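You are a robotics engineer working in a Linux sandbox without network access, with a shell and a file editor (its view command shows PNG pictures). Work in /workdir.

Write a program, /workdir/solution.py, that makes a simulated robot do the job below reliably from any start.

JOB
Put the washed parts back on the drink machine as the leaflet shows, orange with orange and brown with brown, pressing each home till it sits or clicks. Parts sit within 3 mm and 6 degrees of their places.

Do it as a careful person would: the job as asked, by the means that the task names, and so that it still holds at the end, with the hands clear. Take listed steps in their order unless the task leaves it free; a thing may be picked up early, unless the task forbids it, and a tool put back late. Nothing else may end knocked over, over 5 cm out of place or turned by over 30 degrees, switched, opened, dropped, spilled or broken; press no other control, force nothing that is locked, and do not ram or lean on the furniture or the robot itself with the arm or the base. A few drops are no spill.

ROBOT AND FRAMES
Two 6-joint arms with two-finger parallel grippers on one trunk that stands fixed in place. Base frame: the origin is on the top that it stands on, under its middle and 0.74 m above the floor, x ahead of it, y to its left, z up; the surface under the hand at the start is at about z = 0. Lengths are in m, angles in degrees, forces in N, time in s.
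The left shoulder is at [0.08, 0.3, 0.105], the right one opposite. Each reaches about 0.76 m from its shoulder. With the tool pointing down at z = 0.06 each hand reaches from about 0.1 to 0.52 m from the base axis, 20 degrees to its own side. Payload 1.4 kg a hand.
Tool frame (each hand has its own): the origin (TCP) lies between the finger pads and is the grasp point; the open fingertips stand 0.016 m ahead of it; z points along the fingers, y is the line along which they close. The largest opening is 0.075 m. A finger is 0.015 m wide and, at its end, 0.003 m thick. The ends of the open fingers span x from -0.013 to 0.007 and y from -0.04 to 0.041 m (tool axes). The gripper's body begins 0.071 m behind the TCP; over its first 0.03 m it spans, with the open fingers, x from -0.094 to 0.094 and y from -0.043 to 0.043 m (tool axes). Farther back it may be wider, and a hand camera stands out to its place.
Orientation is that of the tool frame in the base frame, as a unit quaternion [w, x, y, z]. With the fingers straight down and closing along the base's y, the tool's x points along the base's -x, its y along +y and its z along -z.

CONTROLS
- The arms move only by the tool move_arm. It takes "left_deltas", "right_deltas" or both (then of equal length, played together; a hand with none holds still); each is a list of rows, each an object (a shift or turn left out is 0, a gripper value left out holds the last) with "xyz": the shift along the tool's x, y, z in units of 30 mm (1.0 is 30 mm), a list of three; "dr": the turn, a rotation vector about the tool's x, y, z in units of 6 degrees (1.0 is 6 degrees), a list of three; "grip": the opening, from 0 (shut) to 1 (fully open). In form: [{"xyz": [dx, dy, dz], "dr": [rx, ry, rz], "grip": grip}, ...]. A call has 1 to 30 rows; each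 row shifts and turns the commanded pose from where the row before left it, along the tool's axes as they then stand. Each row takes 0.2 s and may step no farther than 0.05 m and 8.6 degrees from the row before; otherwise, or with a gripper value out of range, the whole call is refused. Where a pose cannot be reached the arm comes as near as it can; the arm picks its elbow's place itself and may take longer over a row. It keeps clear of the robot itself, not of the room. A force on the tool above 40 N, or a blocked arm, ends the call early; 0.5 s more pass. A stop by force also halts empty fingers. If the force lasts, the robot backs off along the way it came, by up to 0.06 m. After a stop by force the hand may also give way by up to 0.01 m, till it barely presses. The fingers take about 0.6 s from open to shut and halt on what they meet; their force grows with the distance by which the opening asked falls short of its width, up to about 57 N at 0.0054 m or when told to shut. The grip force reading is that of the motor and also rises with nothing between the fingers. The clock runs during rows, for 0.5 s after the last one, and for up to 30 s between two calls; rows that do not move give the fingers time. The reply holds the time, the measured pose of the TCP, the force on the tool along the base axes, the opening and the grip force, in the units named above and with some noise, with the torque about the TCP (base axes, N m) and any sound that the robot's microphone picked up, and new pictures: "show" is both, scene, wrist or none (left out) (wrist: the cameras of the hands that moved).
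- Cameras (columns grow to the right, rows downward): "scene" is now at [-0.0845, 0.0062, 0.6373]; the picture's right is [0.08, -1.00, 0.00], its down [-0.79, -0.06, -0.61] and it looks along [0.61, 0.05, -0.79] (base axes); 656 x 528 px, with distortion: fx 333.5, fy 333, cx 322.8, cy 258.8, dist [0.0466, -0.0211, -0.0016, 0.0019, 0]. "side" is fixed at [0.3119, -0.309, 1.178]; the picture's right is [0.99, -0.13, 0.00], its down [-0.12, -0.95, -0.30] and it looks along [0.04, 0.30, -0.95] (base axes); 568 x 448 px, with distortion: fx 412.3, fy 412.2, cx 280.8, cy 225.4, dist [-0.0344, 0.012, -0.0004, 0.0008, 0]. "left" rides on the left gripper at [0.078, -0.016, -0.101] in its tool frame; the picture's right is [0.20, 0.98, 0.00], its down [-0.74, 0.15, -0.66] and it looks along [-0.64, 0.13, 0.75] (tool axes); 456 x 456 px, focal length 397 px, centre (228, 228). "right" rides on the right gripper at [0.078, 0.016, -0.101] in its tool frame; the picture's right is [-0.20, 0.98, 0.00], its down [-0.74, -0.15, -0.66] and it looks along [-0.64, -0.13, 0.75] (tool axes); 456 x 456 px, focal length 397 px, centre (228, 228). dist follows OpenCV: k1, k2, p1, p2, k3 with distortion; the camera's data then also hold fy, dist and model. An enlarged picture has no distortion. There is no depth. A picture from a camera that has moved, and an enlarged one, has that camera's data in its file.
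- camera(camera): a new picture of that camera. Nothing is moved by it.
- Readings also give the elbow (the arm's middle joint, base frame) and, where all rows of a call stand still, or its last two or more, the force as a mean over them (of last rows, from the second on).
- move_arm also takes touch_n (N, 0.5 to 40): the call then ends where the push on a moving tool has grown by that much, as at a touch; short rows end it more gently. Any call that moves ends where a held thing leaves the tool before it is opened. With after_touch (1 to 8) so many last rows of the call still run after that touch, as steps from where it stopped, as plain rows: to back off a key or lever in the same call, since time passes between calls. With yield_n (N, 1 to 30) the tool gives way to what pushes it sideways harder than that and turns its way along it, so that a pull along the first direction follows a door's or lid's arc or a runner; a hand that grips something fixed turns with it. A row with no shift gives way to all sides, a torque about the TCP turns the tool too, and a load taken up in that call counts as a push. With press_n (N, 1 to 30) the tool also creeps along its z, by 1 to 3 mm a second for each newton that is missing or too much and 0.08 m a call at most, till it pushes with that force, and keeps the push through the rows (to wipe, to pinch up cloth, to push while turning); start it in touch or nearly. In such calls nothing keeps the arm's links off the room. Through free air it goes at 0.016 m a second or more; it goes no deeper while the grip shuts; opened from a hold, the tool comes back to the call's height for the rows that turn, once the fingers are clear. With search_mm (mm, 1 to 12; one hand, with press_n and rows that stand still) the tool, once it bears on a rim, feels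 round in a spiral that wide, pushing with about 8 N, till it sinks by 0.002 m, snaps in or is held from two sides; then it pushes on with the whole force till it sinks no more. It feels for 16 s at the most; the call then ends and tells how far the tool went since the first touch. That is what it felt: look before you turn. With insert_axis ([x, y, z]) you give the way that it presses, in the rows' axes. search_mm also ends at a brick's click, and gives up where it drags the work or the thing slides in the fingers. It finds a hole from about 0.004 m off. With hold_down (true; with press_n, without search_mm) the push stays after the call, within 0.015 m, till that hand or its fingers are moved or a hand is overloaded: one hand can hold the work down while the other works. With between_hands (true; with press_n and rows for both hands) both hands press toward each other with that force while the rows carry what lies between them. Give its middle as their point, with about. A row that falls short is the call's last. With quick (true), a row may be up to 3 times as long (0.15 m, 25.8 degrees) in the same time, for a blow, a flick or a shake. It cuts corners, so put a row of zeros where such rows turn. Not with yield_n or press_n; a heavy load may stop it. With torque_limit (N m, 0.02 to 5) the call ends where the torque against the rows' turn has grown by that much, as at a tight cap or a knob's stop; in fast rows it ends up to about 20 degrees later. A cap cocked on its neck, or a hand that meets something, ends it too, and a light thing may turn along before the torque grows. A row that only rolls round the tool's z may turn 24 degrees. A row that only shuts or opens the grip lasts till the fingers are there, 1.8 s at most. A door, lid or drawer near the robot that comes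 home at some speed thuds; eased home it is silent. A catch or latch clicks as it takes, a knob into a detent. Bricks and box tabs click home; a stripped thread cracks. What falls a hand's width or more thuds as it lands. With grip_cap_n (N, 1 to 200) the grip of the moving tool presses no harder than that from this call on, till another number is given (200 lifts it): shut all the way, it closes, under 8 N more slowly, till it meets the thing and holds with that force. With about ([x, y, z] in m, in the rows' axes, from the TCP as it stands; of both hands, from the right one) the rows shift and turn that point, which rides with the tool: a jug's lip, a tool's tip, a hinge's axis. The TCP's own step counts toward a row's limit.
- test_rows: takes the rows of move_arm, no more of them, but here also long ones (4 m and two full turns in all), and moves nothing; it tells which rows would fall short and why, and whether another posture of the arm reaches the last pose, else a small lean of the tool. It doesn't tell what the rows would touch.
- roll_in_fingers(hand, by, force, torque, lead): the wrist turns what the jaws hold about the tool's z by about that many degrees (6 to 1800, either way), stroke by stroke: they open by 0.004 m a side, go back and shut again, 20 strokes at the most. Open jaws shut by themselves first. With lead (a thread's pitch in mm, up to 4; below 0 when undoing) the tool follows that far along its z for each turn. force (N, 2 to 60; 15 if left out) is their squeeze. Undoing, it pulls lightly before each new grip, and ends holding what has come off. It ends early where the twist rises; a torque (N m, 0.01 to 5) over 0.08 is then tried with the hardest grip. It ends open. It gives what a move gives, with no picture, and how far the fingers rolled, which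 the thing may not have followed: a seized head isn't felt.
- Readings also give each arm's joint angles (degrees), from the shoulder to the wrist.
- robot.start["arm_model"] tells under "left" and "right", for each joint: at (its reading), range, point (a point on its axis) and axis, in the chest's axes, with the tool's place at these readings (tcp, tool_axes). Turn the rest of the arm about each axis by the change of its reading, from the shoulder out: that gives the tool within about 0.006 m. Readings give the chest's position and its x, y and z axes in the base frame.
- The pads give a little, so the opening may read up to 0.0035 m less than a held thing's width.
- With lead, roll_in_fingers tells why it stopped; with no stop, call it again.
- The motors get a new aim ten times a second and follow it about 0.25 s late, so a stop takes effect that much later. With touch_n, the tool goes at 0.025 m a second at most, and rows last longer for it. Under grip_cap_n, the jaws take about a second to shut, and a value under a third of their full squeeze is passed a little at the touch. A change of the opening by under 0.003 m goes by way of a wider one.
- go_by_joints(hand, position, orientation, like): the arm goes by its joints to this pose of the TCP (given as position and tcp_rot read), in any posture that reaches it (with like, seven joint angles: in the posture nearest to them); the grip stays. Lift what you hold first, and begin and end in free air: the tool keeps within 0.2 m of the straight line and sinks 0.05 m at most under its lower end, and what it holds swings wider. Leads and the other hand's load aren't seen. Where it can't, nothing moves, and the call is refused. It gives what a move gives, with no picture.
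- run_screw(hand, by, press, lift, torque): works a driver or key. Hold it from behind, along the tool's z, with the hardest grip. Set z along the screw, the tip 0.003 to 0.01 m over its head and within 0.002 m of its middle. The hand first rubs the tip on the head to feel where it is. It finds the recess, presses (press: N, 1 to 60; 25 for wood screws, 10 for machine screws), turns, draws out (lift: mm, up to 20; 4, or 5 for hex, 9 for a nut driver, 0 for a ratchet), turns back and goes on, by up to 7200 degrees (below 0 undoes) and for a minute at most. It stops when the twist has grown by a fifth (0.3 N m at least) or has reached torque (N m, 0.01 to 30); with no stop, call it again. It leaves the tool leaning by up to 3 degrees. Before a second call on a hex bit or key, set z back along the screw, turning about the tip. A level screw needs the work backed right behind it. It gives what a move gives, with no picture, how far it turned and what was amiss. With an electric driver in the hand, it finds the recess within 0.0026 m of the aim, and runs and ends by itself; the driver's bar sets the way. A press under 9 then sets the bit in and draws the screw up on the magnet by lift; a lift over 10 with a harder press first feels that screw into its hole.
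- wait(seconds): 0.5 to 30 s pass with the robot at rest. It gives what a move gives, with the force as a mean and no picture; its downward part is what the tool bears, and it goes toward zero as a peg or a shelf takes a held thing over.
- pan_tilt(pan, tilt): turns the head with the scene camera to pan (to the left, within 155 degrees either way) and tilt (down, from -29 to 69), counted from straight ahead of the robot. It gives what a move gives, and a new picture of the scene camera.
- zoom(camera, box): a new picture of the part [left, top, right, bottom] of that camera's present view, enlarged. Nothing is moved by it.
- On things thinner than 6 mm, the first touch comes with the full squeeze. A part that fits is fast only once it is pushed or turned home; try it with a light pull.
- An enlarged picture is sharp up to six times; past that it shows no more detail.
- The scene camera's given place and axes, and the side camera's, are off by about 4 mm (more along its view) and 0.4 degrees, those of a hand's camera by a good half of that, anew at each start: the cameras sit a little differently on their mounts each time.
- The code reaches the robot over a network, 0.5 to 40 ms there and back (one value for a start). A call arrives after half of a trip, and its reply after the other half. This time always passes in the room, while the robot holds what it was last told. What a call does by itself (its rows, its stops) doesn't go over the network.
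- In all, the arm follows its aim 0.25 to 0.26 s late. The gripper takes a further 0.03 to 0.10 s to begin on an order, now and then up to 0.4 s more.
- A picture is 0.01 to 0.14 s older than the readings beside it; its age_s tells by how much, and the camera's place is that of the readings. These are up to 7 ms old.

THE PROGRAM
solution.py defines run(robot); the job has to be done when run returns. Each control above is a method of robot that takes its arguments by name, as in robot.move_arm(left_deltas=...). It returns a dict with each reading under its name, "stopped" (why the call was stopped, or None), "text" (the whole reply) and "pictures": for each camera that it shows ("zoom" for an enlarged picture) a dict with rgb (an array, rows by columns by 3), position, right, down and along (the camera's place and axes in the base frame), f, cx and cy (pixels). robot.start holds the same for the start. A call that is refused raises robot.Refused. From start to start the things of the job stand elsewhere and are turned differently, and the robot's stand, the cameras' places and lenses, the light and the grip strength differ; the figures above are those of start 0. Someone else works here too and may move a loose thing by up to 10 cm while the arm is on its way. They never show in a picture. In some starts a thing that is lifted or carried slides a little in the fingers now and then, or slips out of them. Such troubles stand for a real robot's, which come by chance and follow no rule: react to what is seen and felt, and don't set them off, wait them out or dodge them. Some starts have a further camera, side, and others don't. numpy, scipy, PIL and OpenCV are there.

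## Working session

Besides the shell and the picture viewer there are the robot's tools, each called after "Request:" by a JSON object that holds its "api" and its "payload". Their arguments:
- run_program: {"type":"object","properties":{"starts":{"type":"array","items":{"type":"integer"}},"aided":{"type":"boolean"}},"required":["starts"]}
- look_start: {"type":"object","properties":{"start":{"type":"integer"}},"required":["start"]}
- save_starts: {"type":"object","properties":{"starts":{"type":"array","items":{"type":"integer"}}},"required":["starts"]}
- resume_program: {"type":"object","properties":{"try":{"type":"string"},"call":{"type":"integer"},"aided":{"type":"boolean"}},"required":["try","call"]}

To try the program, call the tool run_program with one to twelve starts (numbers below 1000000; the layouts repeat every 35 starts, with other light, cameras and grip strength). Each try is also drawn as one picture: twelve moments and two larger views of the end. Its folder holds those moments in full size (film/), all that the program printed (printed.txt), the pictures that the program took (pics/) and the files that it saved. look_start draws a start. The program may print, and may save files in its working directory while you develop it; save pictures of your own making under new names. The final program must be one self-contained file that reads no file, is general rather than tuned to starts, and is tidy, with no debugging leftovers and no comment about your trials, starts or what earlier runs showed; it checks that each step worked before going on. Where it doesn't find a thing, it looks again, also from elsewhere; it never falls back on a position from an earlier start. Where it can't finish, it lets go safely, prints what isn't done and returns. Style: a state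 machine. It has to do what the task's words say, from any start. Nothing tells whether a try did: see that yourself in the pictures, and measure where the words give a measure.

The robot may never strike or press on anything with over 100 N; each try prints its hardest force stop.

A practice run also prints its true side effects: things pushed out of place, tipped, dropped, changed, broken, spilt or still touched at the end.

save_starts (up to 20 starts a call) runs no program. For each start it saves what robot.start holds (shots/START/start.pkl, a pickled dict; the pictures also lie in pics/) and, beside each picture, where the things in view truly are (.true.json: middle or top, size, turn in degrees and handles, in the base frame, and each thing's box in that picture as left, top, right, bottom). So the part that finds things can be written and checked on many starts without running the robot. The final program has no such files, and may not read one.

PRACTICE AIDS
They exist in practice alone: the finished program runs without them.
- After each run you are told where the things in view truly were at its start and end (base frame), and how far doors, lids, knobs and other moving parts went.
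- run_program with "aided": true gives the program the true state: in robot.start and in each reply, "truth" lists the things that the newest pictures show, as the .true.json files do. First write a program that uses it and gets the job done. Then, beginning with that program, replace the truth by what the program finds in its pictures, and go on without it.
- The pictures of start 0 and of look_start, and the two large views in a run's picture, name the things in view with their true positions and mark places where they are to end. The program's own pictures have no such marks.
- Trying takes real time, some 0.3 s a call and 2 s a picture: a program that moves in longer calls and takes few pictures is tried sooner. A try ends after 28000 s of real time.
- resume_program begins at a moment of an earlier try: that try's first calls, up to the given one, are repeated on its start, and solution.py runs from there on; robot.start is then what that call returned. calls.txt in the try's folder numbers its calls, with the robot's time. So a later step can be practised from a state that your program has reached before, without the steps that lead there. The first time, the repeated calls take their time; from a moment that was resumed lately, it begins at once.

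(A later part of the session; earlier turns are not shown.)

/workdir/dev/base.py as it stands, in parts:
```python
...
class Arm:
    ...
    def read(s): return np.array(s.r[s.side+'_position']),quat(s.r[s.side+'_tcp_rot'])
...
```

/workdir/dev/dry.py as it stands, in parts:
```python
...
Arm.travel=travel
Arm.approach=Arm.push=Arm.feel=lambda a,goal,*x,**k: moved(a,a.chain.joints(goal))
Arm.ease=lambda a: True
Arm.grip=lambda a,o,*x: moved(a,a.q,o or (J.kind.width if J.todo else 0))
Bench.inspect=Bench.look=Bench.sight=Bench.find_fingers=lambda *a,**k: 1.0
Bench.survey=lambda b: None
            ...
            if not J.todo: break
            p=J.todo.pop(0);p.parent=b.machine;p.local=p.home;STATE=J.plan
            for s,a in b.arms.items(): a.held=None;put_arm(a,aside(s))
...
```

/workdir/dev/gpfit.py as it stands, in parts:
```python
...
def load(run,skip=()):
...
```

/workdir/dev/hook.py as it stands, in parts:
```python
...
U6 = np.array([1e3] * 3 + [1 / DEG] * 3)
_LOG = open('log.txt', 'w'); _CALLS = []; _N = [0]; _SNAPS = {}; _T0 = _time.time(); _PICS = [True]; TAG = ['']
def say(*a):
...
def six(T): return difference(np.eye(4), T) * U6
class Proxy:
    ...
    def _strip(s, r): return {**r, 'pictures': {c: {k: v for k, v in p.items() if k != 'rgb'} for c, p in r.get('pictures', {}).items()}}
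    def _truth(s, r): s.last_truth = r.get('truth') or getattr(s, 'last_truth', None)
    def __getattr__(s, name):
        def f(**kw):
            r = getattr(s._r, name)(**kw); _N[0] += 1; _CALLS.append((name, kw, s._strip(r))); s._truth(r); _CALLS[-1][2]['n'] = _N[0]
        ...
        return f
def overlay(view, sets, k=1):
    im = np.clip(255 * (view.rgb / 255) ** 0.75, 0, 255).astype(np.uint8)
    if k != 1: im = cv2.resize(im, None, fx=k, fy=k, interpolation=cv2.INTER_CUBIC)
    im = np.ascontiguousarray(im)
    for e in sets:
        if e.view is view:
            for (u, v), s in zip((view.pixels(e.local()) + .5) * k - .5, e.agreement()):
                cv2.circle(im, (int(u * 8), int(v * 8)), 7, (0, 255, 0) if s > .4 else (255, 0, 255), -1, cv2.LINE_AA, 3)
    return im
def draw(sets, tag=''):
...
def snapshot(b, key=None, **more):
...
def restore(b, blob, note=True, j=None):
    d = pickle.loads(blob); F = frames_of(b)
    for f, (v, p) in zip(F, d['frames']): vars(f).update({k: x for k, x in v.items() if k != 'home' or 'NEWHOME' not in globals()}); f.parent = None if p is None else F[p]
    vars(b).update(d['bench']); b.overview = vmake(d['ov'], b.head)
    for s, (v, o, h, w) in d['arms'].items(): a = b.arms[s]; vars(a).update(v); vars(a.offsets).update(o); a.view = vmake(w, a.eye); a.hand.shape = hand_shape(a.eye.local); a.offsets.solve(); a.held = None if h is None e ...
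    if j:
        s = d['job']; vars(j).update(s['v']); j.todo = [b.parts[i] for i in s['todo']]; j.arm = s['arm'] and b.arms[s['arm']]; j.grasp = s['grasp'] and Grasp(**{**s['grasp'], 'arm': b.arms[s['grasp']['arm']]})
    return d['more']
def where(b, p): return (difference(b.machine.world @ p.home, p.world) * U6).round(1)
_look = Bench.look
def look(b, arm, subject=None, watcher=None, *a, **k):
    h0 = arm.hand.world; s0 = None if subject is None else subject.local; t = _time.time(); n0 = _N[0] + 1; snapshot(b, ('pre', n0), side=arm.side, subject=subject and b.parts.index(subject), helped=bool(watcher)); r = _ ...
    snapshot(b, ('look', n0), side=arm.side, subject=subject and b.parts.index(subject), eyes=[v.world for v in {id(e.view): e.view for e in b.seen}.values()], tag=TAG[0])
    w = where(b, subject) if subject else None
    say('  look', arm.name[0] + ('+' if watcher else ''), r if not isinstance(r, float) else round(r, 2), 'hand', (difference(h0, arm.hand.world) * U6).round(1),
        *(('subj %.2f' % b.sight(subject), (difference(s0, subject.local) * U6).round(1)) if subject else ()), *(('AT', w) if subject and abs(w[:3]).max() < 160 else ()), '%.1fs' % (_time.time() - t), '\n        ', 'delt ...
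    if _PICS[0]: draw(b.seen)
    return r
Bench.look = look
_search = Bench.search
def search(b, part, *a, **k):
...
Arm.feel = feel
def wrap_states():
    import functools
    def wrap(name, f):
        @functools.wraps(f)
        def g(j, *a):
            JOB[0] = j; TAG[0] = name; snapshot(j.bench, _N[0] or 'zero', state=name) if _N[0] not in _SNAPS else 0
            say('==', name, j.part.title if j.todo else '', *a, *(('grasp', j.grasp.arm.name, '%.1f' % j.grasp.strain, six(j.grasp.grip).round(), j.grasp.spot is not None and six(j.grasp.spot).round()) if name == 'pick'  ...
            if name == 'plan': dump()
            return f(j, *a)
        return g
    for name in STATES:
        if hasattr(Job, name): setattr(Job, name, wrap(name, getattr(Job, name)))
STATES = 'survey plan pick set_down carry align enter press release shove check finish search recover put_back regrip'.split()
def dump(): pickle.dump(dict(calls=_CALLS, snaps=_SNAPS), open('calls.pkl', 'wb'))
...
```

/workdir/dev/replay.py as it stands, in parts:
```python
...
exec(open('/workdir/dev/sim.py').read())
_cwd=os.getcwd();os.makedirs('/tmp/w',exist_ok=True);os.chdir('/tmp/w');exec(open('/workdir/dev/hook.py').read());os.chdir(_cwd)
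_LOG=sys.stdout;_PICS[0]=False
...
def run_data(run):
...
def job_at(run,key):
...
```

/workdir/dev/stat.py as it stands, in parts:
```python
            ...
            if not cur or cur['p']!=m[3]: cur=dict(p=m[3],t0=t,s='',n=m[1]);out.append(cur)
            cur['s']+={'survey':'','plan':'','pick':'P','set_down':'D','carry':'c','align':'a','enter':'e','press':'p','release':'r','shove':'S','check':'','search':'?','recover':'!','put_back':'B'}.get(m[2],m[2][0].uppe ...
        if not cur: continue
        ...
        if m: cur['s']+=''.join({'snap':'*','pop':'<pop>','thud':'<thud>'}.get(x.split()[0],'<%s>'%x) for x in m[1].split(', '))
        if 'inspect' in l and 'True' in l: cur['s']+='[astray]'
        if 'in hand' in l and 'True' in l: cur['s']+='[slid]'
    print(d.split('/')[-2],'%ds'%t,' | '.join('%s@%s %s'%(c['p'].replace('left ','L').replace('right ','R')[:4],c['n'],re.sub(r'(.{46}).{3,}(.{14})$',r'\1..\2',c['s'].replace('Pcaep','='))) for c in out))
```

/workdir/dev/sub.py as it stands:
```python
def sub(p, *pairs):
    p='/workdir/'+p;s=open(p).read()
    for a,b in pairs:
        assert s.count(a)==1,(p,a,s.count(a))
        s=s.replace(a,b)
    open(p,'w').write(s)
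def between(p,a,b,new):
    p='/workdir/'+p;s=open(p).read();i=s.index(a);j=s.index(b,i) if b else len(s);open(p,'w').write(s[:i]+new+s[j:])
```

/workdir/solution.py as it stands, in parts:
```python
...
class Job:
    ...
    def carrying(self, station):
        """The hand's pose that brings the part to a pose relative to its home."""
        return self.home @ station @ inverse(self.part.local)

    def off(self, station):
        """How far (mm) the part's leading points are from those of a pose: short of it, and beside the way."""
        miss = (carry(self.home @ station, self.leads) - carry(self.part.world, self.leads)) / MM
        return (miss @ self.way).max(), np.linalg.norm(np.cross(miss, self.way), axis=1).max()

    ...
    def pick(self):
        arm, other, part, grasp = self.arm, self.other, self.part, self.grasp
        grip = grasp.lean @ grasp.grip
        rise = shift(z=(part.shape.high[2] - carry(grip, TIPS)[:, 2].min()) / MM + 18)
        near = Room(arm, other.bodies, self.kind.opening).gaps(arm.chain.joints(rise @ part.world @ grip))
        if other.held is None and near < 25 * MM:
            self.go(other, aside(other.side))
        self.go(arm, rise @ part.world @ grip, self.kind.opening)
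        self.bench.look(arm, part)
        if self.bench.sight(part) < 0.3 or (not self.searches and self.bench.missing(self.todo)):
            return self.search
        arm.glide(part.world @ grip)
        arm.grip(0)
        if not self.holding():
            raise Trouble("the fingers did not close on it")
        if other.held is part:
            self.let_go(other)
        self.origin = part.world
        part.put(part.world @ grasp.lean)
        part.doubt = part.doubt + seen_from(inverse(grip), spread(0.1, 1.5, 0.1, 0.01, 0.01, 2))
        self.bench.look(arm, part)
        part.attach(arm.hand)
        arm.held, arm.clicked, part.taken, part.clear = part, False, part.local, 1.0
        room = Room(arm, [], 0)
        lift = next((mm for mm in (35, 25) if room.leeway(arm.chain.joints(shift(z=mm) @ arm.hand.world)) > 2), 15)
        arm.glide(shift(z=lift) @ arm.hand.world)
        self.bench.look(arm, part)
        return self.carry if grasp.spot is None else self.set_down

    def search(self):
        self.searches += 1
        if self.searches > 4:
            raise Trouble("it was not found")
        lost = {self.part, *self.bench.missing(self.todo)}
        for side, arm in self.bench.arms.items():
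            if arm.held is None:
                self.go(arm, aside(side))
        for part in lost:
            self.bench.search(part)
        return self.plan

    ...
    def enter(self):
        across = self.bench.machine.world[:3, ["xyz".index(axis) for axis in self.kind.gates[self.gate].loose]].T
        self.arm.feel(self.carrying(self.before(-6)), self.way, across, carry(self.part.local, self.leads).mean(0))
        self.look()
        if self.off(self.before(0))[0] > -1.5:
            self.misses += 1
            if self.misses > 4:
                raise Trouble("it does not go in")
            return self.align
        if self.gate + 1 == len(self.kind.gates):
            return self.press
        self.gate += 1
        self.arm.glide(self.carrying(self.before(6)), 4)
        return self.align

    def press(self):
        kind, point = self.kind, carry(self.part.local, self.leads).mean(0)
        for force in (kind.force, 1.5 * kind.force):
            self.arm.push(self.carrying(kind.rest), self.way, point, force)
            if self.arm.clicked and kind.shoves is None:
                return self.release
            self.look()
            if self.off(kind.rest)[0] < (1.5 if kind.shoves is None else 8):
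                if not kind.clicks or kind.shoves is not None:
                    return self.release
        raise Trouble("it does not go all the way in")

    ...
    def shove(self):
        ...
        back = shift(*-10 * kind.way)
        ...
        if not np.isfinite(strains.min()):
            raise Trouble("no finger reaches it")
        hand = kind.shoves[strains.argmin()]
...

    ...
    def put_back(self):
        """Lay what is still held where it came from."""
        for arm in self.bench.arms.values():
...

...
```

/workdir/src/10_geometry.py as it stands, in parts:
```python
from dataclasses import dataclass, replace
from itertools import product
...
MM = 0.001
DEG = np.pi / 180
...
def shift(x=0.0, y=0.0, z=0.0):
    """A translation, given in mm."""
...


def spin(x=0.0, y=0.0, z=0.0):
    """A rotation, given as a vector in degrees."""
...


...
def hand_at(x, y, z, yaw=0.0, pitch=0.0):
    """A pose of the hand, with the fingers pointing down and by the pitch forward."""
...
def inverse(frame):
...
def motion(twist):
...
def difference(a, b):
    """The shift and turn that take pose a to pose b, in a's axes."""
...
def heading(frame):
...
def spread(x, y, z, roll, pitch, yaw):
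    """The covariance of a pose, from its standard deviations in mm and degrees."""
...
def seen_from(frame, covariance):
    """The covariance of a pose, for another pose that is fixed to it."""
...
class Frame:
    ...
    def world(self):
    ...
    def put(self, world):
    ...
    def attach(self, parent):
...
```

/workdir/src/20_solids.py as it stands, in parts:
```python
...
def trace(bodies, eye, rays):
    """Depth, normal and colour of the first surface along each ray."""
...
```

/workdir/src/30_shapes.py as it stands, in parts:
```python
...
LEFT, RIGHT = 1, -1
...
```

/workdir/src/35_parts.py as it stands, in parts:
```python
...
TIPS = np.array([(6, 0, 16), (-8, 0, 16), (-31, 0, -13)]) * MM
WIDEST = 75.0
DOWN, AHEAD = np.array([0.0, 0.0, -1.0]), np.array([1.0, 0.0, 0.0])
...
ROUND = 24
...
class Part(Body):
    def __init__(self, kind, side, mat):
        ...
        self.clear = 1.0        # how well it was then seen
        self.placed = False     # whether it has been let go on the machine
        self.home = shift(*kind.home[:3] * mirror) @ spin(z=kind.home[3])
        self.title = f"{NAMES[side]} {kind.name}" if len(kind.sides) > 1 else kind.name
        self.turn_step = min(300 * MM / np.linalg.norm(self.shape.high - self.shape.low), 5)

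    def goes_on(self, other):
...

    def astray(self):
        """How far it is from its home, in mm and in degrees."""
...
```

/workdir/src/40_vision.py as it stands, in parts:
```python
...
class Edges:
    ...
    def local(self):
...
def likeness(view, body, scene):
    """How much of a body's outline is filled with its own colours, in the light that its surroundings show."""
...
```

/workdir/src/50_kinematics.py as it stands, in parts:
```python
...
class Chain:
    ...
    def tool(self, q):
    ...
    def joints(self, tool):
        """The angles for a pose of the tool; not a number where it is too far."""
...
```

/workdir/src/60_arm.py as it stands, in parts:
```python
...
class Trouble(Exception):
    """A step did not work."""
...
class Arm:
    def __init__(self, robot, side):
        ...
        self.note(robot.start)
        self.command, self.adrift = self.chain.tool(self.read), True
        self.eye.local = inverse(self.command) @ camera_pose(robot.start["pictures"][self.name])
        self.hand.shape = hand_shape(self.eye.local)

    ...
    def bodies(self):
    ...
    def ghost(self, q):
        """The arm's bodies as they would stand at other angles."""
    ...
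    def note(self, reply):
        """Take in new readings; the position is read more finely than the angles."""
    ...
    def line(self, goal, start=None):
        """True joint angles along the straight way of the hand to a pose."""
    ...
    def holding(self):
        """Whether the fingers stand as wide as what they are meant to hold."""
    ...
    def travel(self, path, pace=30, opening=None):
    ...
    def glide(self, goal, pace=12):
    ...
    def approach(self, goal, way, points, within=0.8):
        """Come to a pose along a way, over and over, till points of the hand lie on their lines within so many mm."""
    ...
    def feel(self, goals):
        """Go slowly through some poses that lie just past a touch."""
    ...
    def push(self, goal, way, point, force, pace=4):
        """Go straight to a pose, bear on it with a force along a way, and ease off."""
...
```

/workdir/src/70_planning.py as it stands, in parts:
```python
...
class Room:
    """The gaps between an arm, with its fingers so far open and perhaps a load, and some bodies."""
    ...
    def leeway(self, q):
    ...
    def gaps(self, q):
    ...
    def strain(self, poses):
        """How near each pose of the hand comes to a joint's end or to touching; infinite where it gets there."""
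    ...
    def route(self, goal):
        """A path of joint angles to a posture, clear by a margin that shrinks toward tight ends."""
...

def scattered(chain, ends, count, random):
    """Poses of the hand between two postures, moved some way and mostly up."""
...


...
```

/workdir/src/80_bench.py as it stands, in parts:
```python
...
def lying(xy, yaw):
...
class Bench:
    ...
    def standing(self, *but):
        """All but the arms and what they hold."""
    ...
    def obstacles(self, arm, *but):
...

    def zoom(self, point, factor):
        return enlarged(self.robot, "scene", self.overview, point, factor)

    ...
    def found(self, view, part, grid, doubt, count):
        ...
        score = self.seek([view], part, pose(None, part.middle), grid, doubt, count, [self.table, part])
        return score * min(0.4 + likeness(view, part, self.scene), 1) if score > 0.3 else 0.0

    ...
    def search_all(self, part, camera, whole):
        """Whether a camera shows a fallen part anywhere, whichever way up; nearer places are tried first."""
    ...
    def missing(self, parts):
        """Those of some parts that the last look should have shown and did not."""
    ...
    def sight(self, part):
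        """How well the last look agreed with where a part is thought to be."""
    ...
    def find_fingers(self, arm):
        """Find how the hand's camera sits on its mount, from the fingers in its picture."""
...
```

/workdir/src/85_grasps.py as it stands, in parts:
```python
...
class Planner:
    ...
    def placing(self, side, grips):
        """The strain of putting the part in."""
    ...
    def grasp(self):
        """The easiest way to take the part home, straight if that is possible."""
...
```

```bash
cd /workdir && cat > src/90_job.py <<'EOF'


# --------------------------------------------------------------------------
# The job, as a state machine: each state does one step and names the next
# --------------------------------------------------------------------------

PATIENCE = 6


def aside(side):
    return hand_at(150, 470 * side, 190, 50 * side, 15)


def drawn_back(hand):
    return shift(z=15) @ hand @ shift(z=-20)


class Job:
    def __init__(self, robot):
        self.robot, self.bench = robot, Bench(robot)
        self.todo = list(self.bench.parts)
        self.failures = Counter()       # of each state, with the present part
        self.arm, self.grasp, self.origin = self.bench.arms[LEFT], None, None
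        self.gate = self.misses = 0

    def run(self, state=None):
        state = state or self.survey
        while state:
            try:
                state = state()
            except (Trouble, self.robot.Refused) as trouble:
                state = self.after(state, trouble)

    def after(self, state, trouble):
        """The state that follows on a step that did not work."""
        self.failures[state.__name__] += 1
        self.bench.pause()
        if self.failures[state.__name__] < PATIENCE:
            return state if state in (self.survey, self.put_back, self.finish) else self.recover
        if state == self.finish:
            print(f"Not done: drawing the hands clear ({trouble}).")
            return None
        if state == self.put_back:
            print(f"Not done: laying down what is held ({trouble}).")
            return self.finish
        print(f"Not done: {self.part.title} ({trouble})", *(part.title for part in self.todo[1:]), sep=", ")
        return self.put_back

    # Where the present part is, and where it has to go

    @property
    def part(self):
        return self.todo[0]

    @property
    def kind(self):
        return self.part.kind

    @property
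    def other(self):
        return self.bench.arms[-self.arm.side]

    @property
    def home(self):
        return self.bench.machine.world @ self.part.home

    @property
    def way(self):
        return self.bench.machine.world[:3, :3] @ self.kind.way

    @property
    def leads(self):
        return np.array(self.kind.gates[self.gate].leads) * MM

    @property
    def stations(self):
        """The part's poses through its gate; from the second miss on, each try aims a little elsewhere."""
        count = max(self.misses - 1, 0)
        across = min(0.6 * count, 2.5) * np.roll([np.cos(2.4 * count), np.sin(2.4 * count), 0], self.kind.level)
        return [shift(*across) @ station for station in self.kind.stations(self.arm.side, self.gate)]

    def before(self, distance):
        return shift(*-distance * self.kind.way) @ self.stations[0]

    def carrying(self, station):
        """The hand's pose that brings the part to a pose relative to its home."""
        return self.home @ station @ inverse(self.part.local)

    def off(self, station):
        """How far (mm) the part's leading points are from those of a pose: short of it, and beside the way."""
        miss = (carry(self.home @ station, self.leads) - carry(self.part.world, self.leads)) / MM
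        return (miss @ self.way).max(), np.linalg.norm(np.cross(miss, self.way), axis=1).max()

    def past_gate(self):
        short, beside = self.off(self.kind.gates[self.gate].place)
        return beside < 7 and (short < -1.5 or self.arm.clicked)

    def near_gate(self):
        short, beside = self.off(self.kind.gates[self.gate].place)
        return beside < 12 and short < 12

    def sits(self):
        """Whether the last look showed the part in its place; what has been put right before is judged more mildly."""
        distance, angle = np.array(self.part.astray()) / (1 + self.failures["check"] / 4)
        return self.part.pressed and self.bench.sight(self.part) > 0.25 and distance < 2.4 and angle < 4.5

    # Moves that several states share

    def go(self, arm, goal, opening=None):
        room = Room(arm, self.bench.obstacles(arm), arm.width if opening is None else opening, arm.held)
        arm.travel(room.route(arm.chain.joints(goal)), opening=opening)

    def clear_view(self):
        for side, arm in self.bench.arms.items():
            if arm.held is None:
                self.go(arm, aside(side))

    def vantages(self, side):
        return (self.bench.machine.world @ hand_at(-40, 190 * side, 190, -10 * side, 20),
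                self.bench.mats[side].world @ hand_at(-110, 0, 150, 0, 10))

    def post(self, arm, station, bodies):
        """Bring a hand to where it sees the part at a station, clear of the other arm's bodies."""
        x, y, z = carry(self.part.home @ station, self.part.shape.middle) / MM
        posts, costs = [], []
        for back, out, high, yaw, pitch in product(range(-130, 0, 30), range(110, 240, 30), range(160, 330, 25),
                                                   (-14, 0, 14), (-7, 0, 7)):
            ahead, across = x - back, y - out * arm.side
            aim = np.arctan2([across, z - high], [ahead, np.hypot(ahead, across) + 128]) / DEG
            posts.append(hand_at(back, out * arm.side, high, aim[0] + yaw, aim[1] + 60 + pitch))
            costs.append(abs(high - z - 75) / 40 + abs(abs(aim[0]) - 65) / 12 + abs(out - 150) / 60
                         + abs(yaw) / 14 + abs(pitch) / 7)
        posts, costs = self.bench.machine.world @ np.array(posts), np.array(costs)
        room = Room(arm, self.bench.standing() + bodies, 0)
        q = arm.chain.joints(posts)
        good = np.argsort(costs + np.maximum(12 - room.leeway(q), 0))[:250]
        costs = costs[good] + np.maximum(12 - room.leeway(q[good]), 0) + np.maximum(28 - room.gaps(q[good]) / MM, 0) / 2
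        self.go(arm, posts[good[np.nanargmin(costs)]], 0)
        self.bench.look(arm)

    def post_watcher(self, *workings):
        """Let the other hand watch the part go in, clear of the working arm at some poses."""
        ghosts = [body for working in workings for body in self.arm.ghost(self.arm.chain.joints(working))]
        self.post(self.other, self.before(0), ghosts)

    def look(self):
        self.bench.look(self.arm, self.part, self.other)

    def let_go(self, arm):
        if arm.held is not None:
            arm.held.attach(self.bench.machine)
            arm.held = None
        if arm.width > 0.6:
            arm.grip(max(self.kind.opening, arm.width + 8))
        arm.travel(way_out(arm, arm.hand.world, arm.width, self.bench.obstacles(arm)), 14)

    # The states

    def survey(self):
        bench = self.bench
        for side, arm in bench.arms.items():
            up = shift(-40, 0, 60) @ arm.hand.world @ spin(y=-12)
            arm.travel(np.vstack([arm.line(up), arm.chain.joints(aside(side))]), 40)
        bench.survey()
        for part in bench.missing(self.todo):
            bench.search(part)
        for side, arm in bench.arms.items():
            bench.find_fingers(arm)
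            for place in self.vantages(side):
                self.go(arm, place)
                bench.look(arm)
        return self.plan

    def plan(self):
        self.origin, self.gate = self.part.world, 0
        self.grasp = Planner(self.bench, self.part).grasp()
        self.arm = self.grasp.arm
        return self.pick

    def pick(self):
        bench, arm, other, part, opening = self.bench, self.arm, self.other, self.part, self.kind.opening
        grip = self.grasp.lean @ self.grasp.grip
        reach = arm.line(shift(z=50) @ part.world @ grip, part.world @ grip)
        if other.held is None and not Room(arm, other.bodies, opening).gaps(reach).min() > 25 * MM:
            self.go(other, aside(other.side))
        above = inverse(part.world) @ arm.chain.tool(way_out(arm, part.world @ grip, opening, bench.obstacles(arm))[-1])
        self.go(arm, part.world @ above, opening)
        bench.look(arm, part)
        if bench.sight(part) < 0.3 or (not self.failures and bench.missing(self.todo)):
            raise Trouble("it is not where it was")
        arm.travel(np.vstack([arm.line(part.world @ above), arm.line(part.world @ grip, part.world @ above)]), 12)
        arm.span = self.kind.width
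        arm.grip(0)
        if not arm.holding():
            raise Trouble("the fingers did not close on it")
        if other.held is part:
            self.let_go(other)
        self.origin, part.placed, part.pressed = part.world, False, False
        part.put(part.world @ self.grasp.lean)
        part.doubt = part.doubt + seen_from(inverse(grip), spread(0.1, 1.5, 0.1, 0.01, 0.01, 2))
        bench.look(arm, part)
        part.attach(arm.hand)
        arm.held, arm.clicked, part.taken, part.clear = part, False, part.local, 1.0
        if self.past_gate():
            self.post_watcher(arm.hand.world)
            self.look()
            return self.advance
        return self.lift

    def lift(self):
        arm = self.arm
        room = Room(arm, self.bench.obstacles(arm), arm.width)
        tops = [shift(z=height) @ arm.hand.world for height in (35, 25, 15)]
        arm.glide(next((top for top in tops if np.isfinite(room.strain(top[None]))[0]), tops[-1]))
        self.bench.look(arm, self.part)
        return self.carry if self.grasp.spot is None else self.set_down

    def set_down(self):
        arm, part, spot = self.arm, self.part, self.grasp.spot
        self.go(self.other, aside(self.other.side))
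        self.go(arm, shift(z=15) @ spot @ inverse(part.local))
        self.bench.look(arm, part)
        arm.push(spot @ inverse(part.local), DOWN, carry(part.local, part.shape.middle), 3)
        self.bench.look(arm, part)
        part.doubt = spread(2, 2, 1, 0.5, 0.5, 2)
        if self.kind.stands:
            self.let_go(arm)
            part.put(shift(*part.world[:2, 3] / MM, spot[2, 3] / MM) @ spin(z=heading(part.world)))
            part.doubt = lying(2, 2)
        else:
            part.attach(self.bench.machine)
        return self.plan

    def carry(self):
        arm, part, kind = self.arm, self.part, self.kind
        strains = Planner(self.bench, part).placing(arm.side, kind.alike @ inverse(part.local))
        turned = inverse(kind.alike[strains.argmin()])
        part.local, part.taken, self.gate = part.local @ turned, part.taken @ turned, 0
        if arm.side != part.side:
            self.go(self.other, aside(self.other.side))
            self.go(arm, self.carrying(self.before(15)))
        self.post_watcher(self.carrying(self.before(10)), self.carrying(kind.rest))
        self.go(arm, self.carrying(self.before(15)))
        self.look()
        return self.align

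    def align(self):
        within = 2.2 if self.kind.gates[self.gate].cant else 1.3
        for _ in range(3):
            self.arm.approach(self.carrying(self.before(3)), self.way, carry(self.part.local, self.leads), 0.6 * within)
            self.look()
            if self.off(self.before(3))[1] < within:
                break
        return self.enter

    def enter(self):
        self.arm.clicked = False
        self.arm.feel([self.carrying(station) for station in self.stations[1:]])
        self.look()
        if self.past_gate():
            return self.advance
        self.misses += 1
        if self.misses % 4 == 0:
            raise Trouble("it does not go in")
        return self.align

    def advance(self):
        if self.gate + 1 == len(self.kind.gates):
            return self.press
        self.gate, self.misses = self.gate + 1, 0
        if self.past_gate():
            return self.advance
        self.arm.glide(self.carrying(self.before(6)), 4)
        return self.align

    def press(self):
        arm, kind, failed = self.arm, self.kind, self.failures["press"]
        for force in kind.forces:
            arm.push(self.carrying(kind.rest), self.way, carry(self.part.local, self.leads).mean(0), force)
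            if not arm.clicked or self.off(kind.rest)[0] > 2.5:
                self.look()
            short, beside = self.off(kind.rest)
            within = 8 if kind.shoves is not None else 1.5 + arm.clicked + failed / 2
            caught = arm.clicked or not kind.clicks or (failed and force == kind.forces[-1])
            if caught and short < within and beside < 5 + failed:
                self.part.pressed = True
                return self.release
        raise Trouble("it does not go all the way in")

    def release(self):
        part = self.part
        part.placed, part.doubt = True, spread(2, 2, 2, 2, 2, 2)
        self.let_go(self.arm)
        if self.kind.shoves is not None:
            return self.shove
        part.local = part.home
        for seat in self.bench.parts:
            if part.goes_on(seat) and seat.kind.shoves is not None:
                self.todo.insert(0, seat)
                return self.shove
        return self.check

    def shove(self):
        arm, part, kind = self.arm, self.part, self.kind
        room = Room(arm, self.bench.obstacles(arm, part), 0)
        back = shift(*-10 * kind.way)
        strains = room.strain(part.world @ back @ kind.shoves) + room.strain(self.home @ kind.shoves)
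        if not np.isfinite(strains.min()):
            raise Trouble("no finger reaches it")
        hand = kind.shoves[strains.argmin()]
        ends = np.array([part.world @ back @ hand, self.home @ hand])
        if Room(arm, self.other.bodies, 0).gaps(arm.chain.joints(ends)).min() < 12 * MM:
            self.post_watcher(*ends)
        self.go(arm, drawn_back(ends[0]), 0)
        self.look()
        arm.approach(part.world @ back @ hand, self.way, TIPS[:1], 1.5)
        arm.push(self.home @ shift(*3 * kind.way) @ hand, self.way, TIPS[1], kind.forces[-1], pace=6)
        arm.glide(self.home @ shift(*-20 * kind.way) @ hand)
        part.local, part.doubt, part.pressed = part.home, spread(4, 2, 2, 2, 2, 2), True
        self.let_go(arm)
        return self.check

    def check(self):
        part = self.part
        self.look()
        if not self.sits():
            for arm in (self.arm, self.other):
                self.post(arm, np.eye(4), self.bench.arms[-arm.side].bodies)
            self.look()
        if not self.sits():
            raise Trouble("it does not sit in its place")
        self.todo.pop(0)
        astray = motion(difference(part.home, part.local) * [1, 1, 0, 0, 0, part.kind.turns != ROUND])
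        for other in self.todo:
            if other.goes_on(part) and not other.placed:
                other.home = part.home @ astray @ inverse(part.home) @ other.home
        if self.todo and self.part.placed:
            return self.check
        self.failures, self.gate, self.misses = Counter(), 0, 0
        return self.plan if self.todo else self.finish

    def recover(self):
        arm, part = self.arm, self.part
        if arm.held is not None and arm.holding():
            if self.near_gate():
                self.look()
                return self.advance if self.past_gate() else self.align
            self.bench.look(arm, part)
            return self.carry if self.grasp.spot is None else self.set_down
        if arm.held is not None and self.near_gate():
            return self.release
        self.let_go(arm)
        if self.other.held is part:
            return self.plan
        if part.placed and self.bench.sight(part) > 0.25:
            return self.shove if self.kind.shoves is not None and self.off(np.eye(4))[1] < 8 else self.plan
        return self.search

    def search(self):
        bench, part = self.bench, self.part
        last, moved = part.world, [other for other in bench.missing(self.todo) if other is not part]
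        self.clear_view()
        for other in moved:
            bench.search(other)
        part.put(self.origin)
        if not bench.search(part):
            part.put(last)
            if not any(bench.search_all(part, camera, whole) for camera, whole in self.outlooks()):
                raise Trouble("it was not found")
        part.face_home()
        part.placed = part.astray()[0] < 15
        return self.plan

    def outlooks(self):
        """The head's view, and then views from the hands, for as long as they are asked for."""
        yield "scene", self.bench.overview
        for side, arm in self.bench.arms.items():
            for place in self.vantages(side):
                self.go(arm, place)
                self.bench.look(arm)
                yield arm.name, arm.view
            self.go(arm, aside(side))

    def put_back(self):
        """Lay what is still held where it came from."""
        for arm in self.bench.arms.values():
            if arm.held is not None:
                if arm.holding() and arm.held.parent is arm.hand and not self.past_gate():
                    self.go(arm, shift(z=25) @ self.origin @ inverse(arm.held.local))
                    self.bench.look(arm, arm.held)
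                    arm.glide(self.origin @ inverse(arm.held.local), 4)
                self.let_go(arm)
        return self.finish

    def finish(self):
        self.clear_view()


def run(robot):
    Job(robot).run()
EOF
python3 - <<'EOF'
exec(open('/workdir/dev/sub.py').read())
sub('/workdir/src/10_geometry.py',("from dataclasses import","from collections import Counter\nfrom dataclasses import"))
sub('/workdir/src/35_parts.py',("        self.placed = False     # whether it has been let go on the machine\n","        self.placed = False     # whether it has been let go on the machine\n        self.pressed = False    # whether it has been pressed home\n"),
("    def astray(self):","""    def face_home(self):
        \"\"\"Of the poses in which it looks the same, take the one nearest to that at its home.\"\"\"
        self.local = max(self.local @ self.kind.alike, key=lambda local: np.trace(local[:3, :3].T @ self.home[:3, :3]))

    def astray(self):"""))
sub('/workdir/src/70_planning.py',("def scattered(chain","""def way_out(arm, hand, width, bodies):
    \"\"\"Joint angles along a straight way from a pose of the hand to where its fingers are free to open and shut.\"\"\"
    steps = np.array(list(product((0, 15, 30, 45, 60), (0, 20, 40, 65), (0, 20), (0, 8))))
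    lines = np.array([arm.line(shift(-back, 0, up) @ hand @ shift(z=-out) @ spin(y=-pitch), hand)
                      for up, out, back, pitch in steps])
    now, wide, *narrow = (Room(arm, bodies, opening) for opening in (width, WIDEST, 50, 25, 0))
    able = now.leeway(lines).min(1) > min(now.leeway(lines[0, 0]) - 0.5, 2)
    if not able.any():
        raise Trouble("the pose is out of reach")
    lines, steps = lines[able], steps[able]
    along = now.gaps(lines[:, [1, 2, 4, 6]]).min(1) / MM
    clear = np.min([wide.gaps(lines[:, -1]) + 5 * MM, *(room.gaps(lines[:, -1]) for room in narrow)], 0) / MM
    merit = 4 * np.minimum(along, 4) + np.minimum(clear, 16) - np.linalg.norm(steps * [1, 1.3, 1.3, 2], axis=1) / 15
    return lines[merit.argmax()]


def scattered(chain"""))
sub('/workdir/src/80_bench.py',("    def zoom(self, point, factor):","""    def pause(self):
        \"\"\"Let the arms come to rest after a stop, and take in where they are.\"\"\"
        reply = self.robot.wait(seconds=0.5)
        for arm in self.arms.values():
            arm.note(reply)
            arm.adrift = True

    def zoom(self, point, factor):"""),
("""        return score * min(0.4 + likeness(view, part, self.scene), 1) if score > 0.3 else 0.0""",
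"""        twins = [other for other in self.parts if other.kind is part.kind and other is not part]
        if score < 0.3 or any(np.linalg.norm(twin.middle - part.middle) < 25 * MM for twin in twins):
            return 0.0
        return score * min(0.4 + likeness(view, part, self.scene), 1)"""))
sub('/workdir/src/60_arm.py',("""            self.command, self.adrift = self.chain.tool(self.read), True
            raise""","""            raise"""))
EOF
python3 -c "
import json;d=json.load(open('/workdir/shots/0/pics/000_scene.true.json'));print(type(d));print(json.dumps(d)[:900]);print([t['name'] for t in (d if isinstance(d,list) else d['things'])])"; cat dev/sim.py; ls dev; grep -n "truth" -r runs/023_start1/*.txt | head -3; ls runs/023_start1 | grep -v '^[pv][0-9]'
```

```text
<class 'dict'>
{"time_s": 0.0, "things": [{"name": "mixing funnel", "centre": [0.246, 0.306, 0.028], "size": [0.054, 0.054, 0.037], "yaw": -90.0, "tilt": 0, "foot_top_z": [0.009, 0.046], "box": [176, 287, 204, 313]}, {"name": "steam trap", "centre": [0.25, 0.223, 0.016], "size": [0.054, 0.054, 0.015], "yaw": -90.0, "tilt": 0, "foot_top_z": [0.008, 0.023], "box": [219, 294, 246, 318]}, {"name": "auger", "centre": [0.385, 0.242, 0.023], "size": [0.016, 0.151, 0.016], "yaw": -90.0, "tilt": 0, "foot_top_z": [0.015, 0.03], "box": [227, 229, 248, 282]}, {"name": "mixing funnel", "centre": [0.298, -0.243, 0.028], "size": [0.054, 0.054, 0.037], "yaw": -90.0, "tilt": 0, "foot_top_z": [0.009, 0.046], "box": [444, 284, 474, 310]}, {"name": "steam trap", "centre": [0.302, -0.16, 0.016], "size": [0.054, 0.054, 0.015], "yaw": -90.0, "tilt": 0, "foot_top_z": [0.008, 0.023], "box": [402, 285, 429, 309]}, {"name": "aug
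['mixing funnel', 'steam trap', 'auger', 'mixing funnel', 'steam trap', 'auger', 'drip pan', 'drip grille', 'front panel', 'outlet nozzle', 'orange canister', 'powder chute', 'canister lid', 'outlet nozzle', 'cocoa canister', 'powder chute']
"""offline bench from saved starts: exec(open('dev/sim.py').read())"""
import sys,glob,pickle,time,json
exec(''.join(open(f).read() for f in sorted(glob.glob('/workdir/src/*.py'))))
exec(open('/workdir/dev/layouts.py').read())
np.set_printoptions(precision=2,suppress=True,linewidth=200)
U6=np.array([1e3]*3+[1/DEG]*3)
def six(T): return difference(np.eye(4),T)*U6
class Fake:
    def __init__(s,start): s.start=start
def bench(n):
    st,T=layout(n);b=Bench(Fake(st));b.machine.local=shift(289,40 if n!=13 else -60)
    for s,k in((1,'orange canister'),(-1,'cocoa canister')): b.mats[s].local=pose(None,[*T[k]['centre'][:2],0])@spin(z=T[k]['yaw']+90)
    b.head.local=camera_pose(st['pictures']['scene']);b.overview=View(st['pictures']['scene'],b.head)
    return b
def put_arm(a,T,width=75):
    a.read=a.chain.joints(T);a.width=width
    for s,f in zip(SIDES,a.fingers): f.local=shift(y=s*width/2)
    a.reckon()
def render(b,frame,f=397,size=(456,456),centre=None,k=1,flip=False):
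    v=View(dict(f=f/k,cx=(centre or size)[0]/(1 if centre else 2)/k,cy=(centre or size)[1]/(1 if centre else 2)/k,rgb=np.zeros((size[1]//k,size[0]//k,3))),frame)
    px=np.stack(np.meshgrid(np.arange(v.size[0]),np.arange(v.size[1])),-1).reshape(-1,2).astype(float)
    d,n,c=trace(b.scene,v.world[:3,3],v.rays(px));c[c[:,0]<0]=(150,120,170)
    im=(c*(0.6+0.3*n[:,2:]+0.15*n[:,1:2])*1.3).clip(0,255).reshape(v.size[1],v.size[0],3).astype(np.uint8)
    return im[::-1,::-1] if flip else im
base.py
bundle.pkl
cmdchk.py
dry.py
dry_more.py
errs.py
feas.py
feas2.py
feas3.py
feas4.py
feas5.py
fit0.py
fit1.py
fit2.out
fit2.py
fix.py
gpfit.py
hand_fit.py
hook.py
kin.py
layouts.py
models0.py
par.pkl
par_zoom.pkl
plan1.py
plans.py
replay.py
sfit.py
show2.py
show3.py
sim.py
stat.py
stiff.py
sub.py
t1.py
t2.py
t3.py
t4.py
t5.py
t6.py
t7.py
t_common.py
t_dyn.py
tri.py
util.py
watch.py
watch2.py
calls.pkl
calls.txt
film
film.png
log.txt
pics
printed.txt
solution.pyTraceback (most recent call last):
  File "<stdin>", line 2, in <module>
  File "<string>", line 2, in sub
FileNotFoundError: [Errno 2] No such file or directory: '/workdir//workdir/src/10_geometry.py'
```

```bash
cd /workdir && python3 - <<'EOF'
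exec(open('/workdir/dev/sub.py').read())
sub('src/10_geometry.py',("from dataclasses import","from collections import Counter\nfrom dataclasses import"))
sub('src/35_parts.py',("        self.placed = False     # whether it has been let go on the machine\n","        self.placed = False     # whether it has been let go on the machine\n        self.pressed = False    # whether it has been pressed home\n"),
("    def astray(self):","""    def face_home(self):
        \"\"\"Of the poses in which it looks the same, take the one nearest to that at its home.\"\"\"
        self.local = max(self.local @ self.kind.alike, key=lambda local: np.trace(local[:3, :3].T @ self.home[:3, :3]))

    def astray(self):"""))
sub('src/70_planning.py',("def scattered(chain, ends, count","""def way_out(arm, hand, width, bodies):
    \"\"\"Joint angles along a straight way from a pose of the hand to where its fingers are free to open and shut.\"\"\"
    steps = np.array(list(product((0, 15, 30, 45, 60), (0, 20, 40, 65), (0, 20), (0, 8))))
    lines = np.array([arm.line(shift(-back, 0, up) @ hand @ shift(z=-out) @ spin(y=-pitch), hand)
                      for up, out, back, pitch in steps])
    now, wide, *narrow = (Room(arm, bodies, opening) for opening in (width, WIDEST, 50, 25, 0))
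    able = now.leeway(lines).min(1) > min(now.leeway(lines[0, 0]) - 0.5, 2)
    if not able.any():
        raise Trouble("the pose is out of reach")
    lines, steps = lines[able], steps[able]
    along = now.gaps(lines[:, [1, 2, 4, 6]]).min(1) / MM
    clear = np.min([wide.gaps(lines[:, -1]) + 5 * MM, *(room.gaps(lines[:, -1]) for room in narrow)], 0) / MM
    merit = 4 * np.minimum(along, 4) + np.minimum(clear, 16) - np.linalg.norm(steps * [1, 1.3, 1.3, 2], axis=1) / 15
    return lines[merit.argmax()]


def scattered(chain, ends, count"""))
sub('src/80_bench.py',("    def zoom(self, point, factor):","""    def pause(self):
        \"\"\"Let the arms come to rest after a stop, and take in where they are.\"\"\"
        reply = self.robot.wait(seconds=0.5)
        for arm in self.arms.values():
            arm.note(reply)
            arm.adrift = True

    def zoom(self, point, factor):"""),
("""        return score * min(0.4 + likeness(view, part, self.scene), 1) if score > 0.3 else 0.0""",
"""        twins = [other for other in self.parts if other.kind is part.kind and other is not part]
        if score < 0.3 or any(np.linalg.norm(twin.middle - part.middle) < 25 * MM for twin in twins):
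            return 0.0
        return score * min(0.4 + likeness(view, part, self.scene), 1)"""))
sub('src/60_arm.py',("""            self.command, self.adrift = self.chain.tool(self.read), True
            raise""","""            raise"""))
sub('src/35_parts.py',("""        self.local = max(self.local @ self.kind.alike, key=lambda local: np.trace(local[:3, :3].T @ self.home[:3, :3]))""",
"""        self.local = max(self.local @ self.kind.alike, key=lambda local: np.trace(local[:3, :3].T @ self.home[:3, :3]))"""))
EOF
cat dev/sub.py dev/dry_more.py lr; python3 -c "
import json;d=json.load(open('/workdir/shots/0/pics/000_scene.true.json'))
for t in d['things']: print({k:v for k,v in t.items() if k not in('box','foot_top_z')})" | head -20; python3 --version
```

```text
def sub(p, *pairs):
    p='/workdir/'+p;s=open(p).read()
    for a,b in pairs:
        assert s.count(a)==1,(p,a,s.count(a))
        s=s.replace(a,b)
    open(p,'w').write(s)
def between(p,a,b,new):
    p='/workdir/'+p;s=open(p).read();i=s.index(a);j=s.index(b,i) if b else len(s);open(p,'w').write(s[:i]+new+s[j:])
_r2=Room.route
def route2(s,g):
    try: return _r2(s,g)
    except Trouble:
        ends=np.array([s.arm.q,g]);who=[]
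        for q in ends:
            d={}
            for x in s.bodies:
                r=Room(s.arm,[x],s.arm.width,s.arm.held);L=s.arm.chain.links(q);d[x.name]=min(d.get(x.name,99),round(float(clearance(np.concatenate([place_beads(L[-1],r.hand)]+[place_beads(L[i],LINK_BEADS[i]) for i in(2,3)]),[x]))/MM))
            d['own']=round(float(Room(s.arm,[],s.arm.width,s.arm.held).gaps(q))/MM);who.append({k:v for k,v in d.items() if v<25})
        print('   ',J.part.title,STATE.__name__,s.arm.name,(ends/DEG).round().tolist(),s.leeway(ends),who,'other',six(J.bench.arms[-s.arm.side].hand.world).round()[:3]);raise
Room.route=route2
#!/bin/bash
# lr RUN from to [all]
W=${W:-150} ./lg $1 $4 | awk -F'[][ ]' -v a=$2 -v b=$3 '$2>=a && $2<=b' | sed -e 's/^\[\([0-9]*\) [0-9]*s\]/\1/' -e 's/ t [0-9.]* F/ F/'
{'name': 'mixing funnel', 'centre': [0.246, 0.306, 0.028], 'size': [0.054, 0.054, 0.037], 'yaw': -90.0, 'tilt': 0}
{'name': 'steam trap', 'centre': [0.25, 0.223, 0.016], 'size': [0.054, 0.054, 0.015], 'yaw': -90.0, 'tilt': 0}
{'name': 'auger', 'centre': [0.385, 0.242, 0.023], 'size': [0.016, 0.151, 0.016], 'yaw': -90.0, 'tilt': 0}
{'name': 'mixing funnel', 'centre': [0.298, -0.243, 0.028], 'size': [0.054, 0.054, 0.037], 'yaw': -90.0, 'tilt': 0}
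{'name': 'steam trap', 'centre': [0.302, -0.16, 0.016], 'size': [0.054, 0.054, 0.015], 'yaw': -90.0, 'tilt': 0}
{'name': 'auger', 'centre': [0.437, -0.18, 0.023], 'size': [0.016, 0.151, 0.016], 'yaw': -90.0, 'tilt': 0}
{'name': 'drip pan', 'centre': [0.526, 0.306, 0.017], 'size': [0.19, 0.095, 0.018], 'yaw': -90.0, 'tilt': 0}
{'name': 'drip grille', 'centre': [0.578, -0.274, 0.019], 'size': [0.182, 0.087, 0.021], 'yaw': -90.0, 'tilt': 0}
{'name': 'front panel', 'centre': [0.462, -0.139, 0.036], 'size': [0.2, 0.005, 0.055], 'yaw': 0.0, 'tilt': 0}
{'name': 'outlet nozzle', 'centre': [0.246, 0.373, 0.025], 'size': [0.027, 0.026, 0.032], 'yaw': -90.0, 'tilt': 0}
{'name': 'orange canister', 'centre': [0.386, 0.315, 0.048], 'size': [0.056, 0.14, 0.08], 'yaw': -90.0, 'tilt': 0}
{'name': 'powder chute', 'centre': [0.248, 0.446, 0.03], 'size': [0.041, 0.05, 0.043], 'yaw': -90.0, 'tilt': 0}
{'name': 'canister lid', 'centre': [0.391, 0.412, 0.019], 'size': [0.058, 0.112, 0.021], 'yaw': -90.0, 'tilt': 0}
{'name': 'outlet nozzle', 'centre': [0.298, -0.31, 0.025], 'size': [0.027, 0.026, 0.032], 'yaw': -90.0, 'tilt': 0}
{'name': 'cocoa canister', 'centre': [0.438, -0.253, 0.048], 'size': [0.056, 0.14, 0.08], 'yaw': -90.0, 'tilt': 0}
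{'name': 'powder chute', 'centre': [0.3, -0.383, 0.03], 'size': [0.041, 0.05, 0.043], 'yaw': -90.0, 'tilt': 0}
Python 3.13.15
```

```bash
cd /workdir && python3 - <<'EOF'
exec(open('/workdir/dev/sub.py').read())
between('dev/hook.py',"_search = Bench.search","def wrap_states():",'''def logged(name):
    f = getattr(Bench, name)
    def g(b, part, *a, **k):
        t = _time.time(); s0 = part.local; w0 = part.world; k0 = b.sight(part); n0 = _N[0] + 1
        name != 'shifted' and snapshot(b, (name, n0), subject=b.parts.index(part))
        r = f(b, part, *a, **k)
        if r or name != 'shifted': say('  ' + name, part.title, r, '%.2f' % k0, (difference(w0, part.world) * U6).round(1), 'NOW', six(part.world).round(), '%.1fs' % (_time.time() - t), true_error(b, part))
        name == 'search' and _PICS[0] and draw(b.seen); return r
    setattr(Bench, name, g)
for _name in ('search', 'search_all', 'shifted'): logged(_name)
_found = Bench.found
def found(b, view, part, *a):
    r = _found(b, view, part, *a)
    if r > .25: say('    found %.2f like %.2f' % (r, likeness(view, part, b.scene)), six(part.world).round())
    return r
Bench.found = found
_route = Room.route
def route(s, *a, **k):
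    t = _time.time(); r = _route(s, *a, **k)
    if _time.time() - t > 1.5: say('  route', len(r), '%.1fs' % (_time.time() - t))
    return r
Room.route = route
_after = Job.after
def after(j, s, t): say('TROUBLE', repr(t), [f.name for f in traceback.extract_tb(t.__traceback__) if f.name != 'g'][1:]); dump(); return None if globals().get('STRICT') else _after(j, s, t)
Job.after = after
_pb = Job.put_back
def put_back(j):
    r = _pb(j)
    if 'SKIP' not in globals() or not j.todo: return r
    gone = [j.todo.pop(0)]
    for p in list(j.todo):
        if any(p.goes_on(g) for g in gone): gone.append(p); j.todo.remove(p)
    say('SKIPPED', [p.title for p in gone]); j.failures = Counter(); j.gate = j.misses = 0; return j.plan if j.todo else j.finish
Job.put_back = put_back
''')
sub('dev/hook.py',("STATES = 'survey plan pick set_down carry align enter press release shove check finish search recover put_back regrip'.split()","STATES = 'survey plan pick lift set_down carry align enter press release shove check finish search recover put_back regrip review'.split()"),
("def _truth(s, r): s.last_truth = r.get('truth') or getattr(s, 'last_truth', None)",
 "def _truth(s, r):\n        t = r.get('truth')\n        if t: _TRUTH.append((_N[0], t['things'] if isinstance(t, dict) else t))"),
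("_CALLS = [];","_CALLS = []; _TRUTH = [];"),
("def where(b, p):","""def true_error(b, p, since=0):
    ts = [t for n, ts in _TRUTH[-4:] if n >= since for t in ts if t['name'].endswith(p.name) and 'centre' in t and (p.name != 'canister' or 'lid' not in t['name'])]
    if not ts: return ''
    o = np.array([.289, .040 if b.machine.world[1, 3] > -.01 else -.06, 0]); e = carry(inverse(b.machine.world), p.middle)
    t = min(ts[::-1], key=lambda t: round(np.linalg.norm(t['centre'] - o - e), 2)); c = (t['centre'] - o) / MM
    return 'TRUE off %s yaw %s tilt %s ERR %s' % ((c - carry(p.home, p.shape.middle) / MM).round(), t.get('yaw'), t.get('tilt'), (e / MM - c).round(1))
def where(b, p):"""),
("'%.1fs' % (_time.time() - t), '\\n        ', 'delta'","'%.1fs' % (_time.time() - t), subject and true_error(b, subject, n0) or '', *(['GONE', g] if (g := [p.title for p in b.missing(b.parts) if p is not subject]) else []), '\\n        ', 'delta'"),
("a.held = None if h is None else F[h];","a.held = None if h is None else F[h]; a.span = a.held.kind.width if a.held and not a.span else a.span;"),
("def overlay(view","def overlay(view"))
sub('dev/dry.py',("Arm.approach=Arm.push=Arm.feel=lambda","Arm.feel=lambda a,goals: moved(a,a.chain.joints(goals[-1]))\nArm.approach=Arm.push=lambda"),
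("Bench.inspect=Bench.look","Bench.look"))
sub('dev/stat.py',("'put_back':'B'}","'put_back':'B','lift':''}"),
("""        if 'inspect' in l and 'True' in l: cur['s']+='[astray]'
        if 'in hand' in l and 'True' in l: cur['s']+='[slid]'""","""        if ' shifted ' in l: cur['s']+='^'
        if 'TROUBLE' in l: cur['s']+='[%s]'%('DROP' if 'left the tool' in l or 'slipped' in l else 'force' if 'force' in l or 'block' in l else 'x')"""),
("'recover':'!'","'recover':''"))
EOF
timeout 500 python3 dev/dry.py 1 13 2>&1 | tail -20
```

```text
1 78s travel 394s ['pan:carry:9s', 'stage:grille', 'grille:set_down:7s', 'grille:carry:3s', 'panel:carry:2s']
Traceback (most recent call last):
  File "/workdir/dev/dry.py", line 31, in <module>
    STATE=STATE()
  File "<string>", line 1878, in plan
  File "<string>", line 1756, in part
IndexError: list index out of range
```

```bash
cd /workdir && sed -i 's/p.local=p.home;STATE=J.plan/p.local=p.home;STATE=J.plan if J.todo else None/' dev/dry.py && cat > /tmp/t.py <<'EOF'
exec(open('/workdir/dev/replay.py').read())
for run,ns in (('023_start3',(30,39)),('023_start1',())):
    d,D=run_data(run)
    keys=[k for k in D['snaps'] if isinstance(k,tuple) and k[0]=='pre']
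    for k in keys:
        if k[1] in ns or (not ns and 25<k[1]<50):
            j=job_at(run,k);b=j.bench;m=j.more;arm=b.arms[m['side']];sub_=None if m['subject'] is None else b.parts[m['subject']]
            old=pickle.loads(D['snaps'][('look',k[1])])['frames']
            _N[0]=k[1]-1
            b.look(arm,sub_,b.arms[-arm.side] if m['helped'] else None)
            if sub_ is not None:
                new=where(b,sub_);restore(b,D['snaps'][('look',k[1])],False,j);print('   OLD AT',where(b,sub_))
EOF
timeout 550 python3 /tmp/t.py 2>&1 | grep -v delta | cut -c1-200
```

```text
[29 3s]   look l+ 0.66 hand [ 6.4 -3.5 -0.4 -0.1  0.6 -0.1] subj 0.48 [-0.2  0.5 -0.2 -0.3  0.4 -0. ] AT [-127.4    9.1    0.6    0.7    0.6    0.2] 2.6s  
   OLD AT [-126.9    3.8    1.1    2.     0.9    0.6]
[38 5s]   look l+ 0.66 hand [ 1.2 -1.4 -0.9  0.1 -0.   0.3] subj 0.42 [-0.   0.8 -0.7 -0.8 -0.   0. ] AT [-105.6    3.1    1.7   -1.     0.5    0.3] 2.4s  
   OLD AT [-105.7    1.     2.1    0.     0.6    0.7]
[26 6s]   look r 0.61 hand [ 2.8 -2.2 -2.5  0.5  0.2 -0.4] 0.7s  
[29 9s]   look l+ 0.62 hand [ 5.1 -4.5 -3.7 -0.2 -0.  -0.3] subj 0.42 [-0.9  2.5  3.7  1.6  0.6  1.1] AT [-128.5   10.     7.7    1.7    0.7    1.3] 2.6s  
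   OLD AT [-123.5    2.9    2.2    1.2    0.4   -0.2]
[35 11s]   look l+ 0.65 hand [ 0.6  0.3 -0.4  0.1 -0.  -0. ] subj 0.43 [ 0.1 -1.5 -0.5  0.3  0.1  0.1] AT [-110.1   -0.6    2.3   -0.1    0.2    0.1] 2.0s  
   OLD AT [-110.    -0.4    2.2   -0.1    0.1    0.2]
[39 14s]   look l+ 0.66 hand [ 0.8 -1.3 -2.   0.1  0.   0.1] subj 0.42 [-0.7  5.6  3.7  0.3 -0.4  0.5] AT [-105.1    6.5    8.2    0.1    0.1    0.7] 2.6s  
   OLD AT [-103.5   -1.     3.    -0.3    0.4    0.3]
[44 17s]   look l+ 0.64 hand [ 1.9 -2.7 -1.3  0.2  0.4 -0.1] subj 0.50 [-1.7  8.5  4.4  1.2  0.3  2. ] AT [-89.9   3.7   8.3  -0.4   8.4   9.1] 2.7s  
   OLD AT [-86.2  -3.7   2.9  -0.7   7.5   8.7]
```

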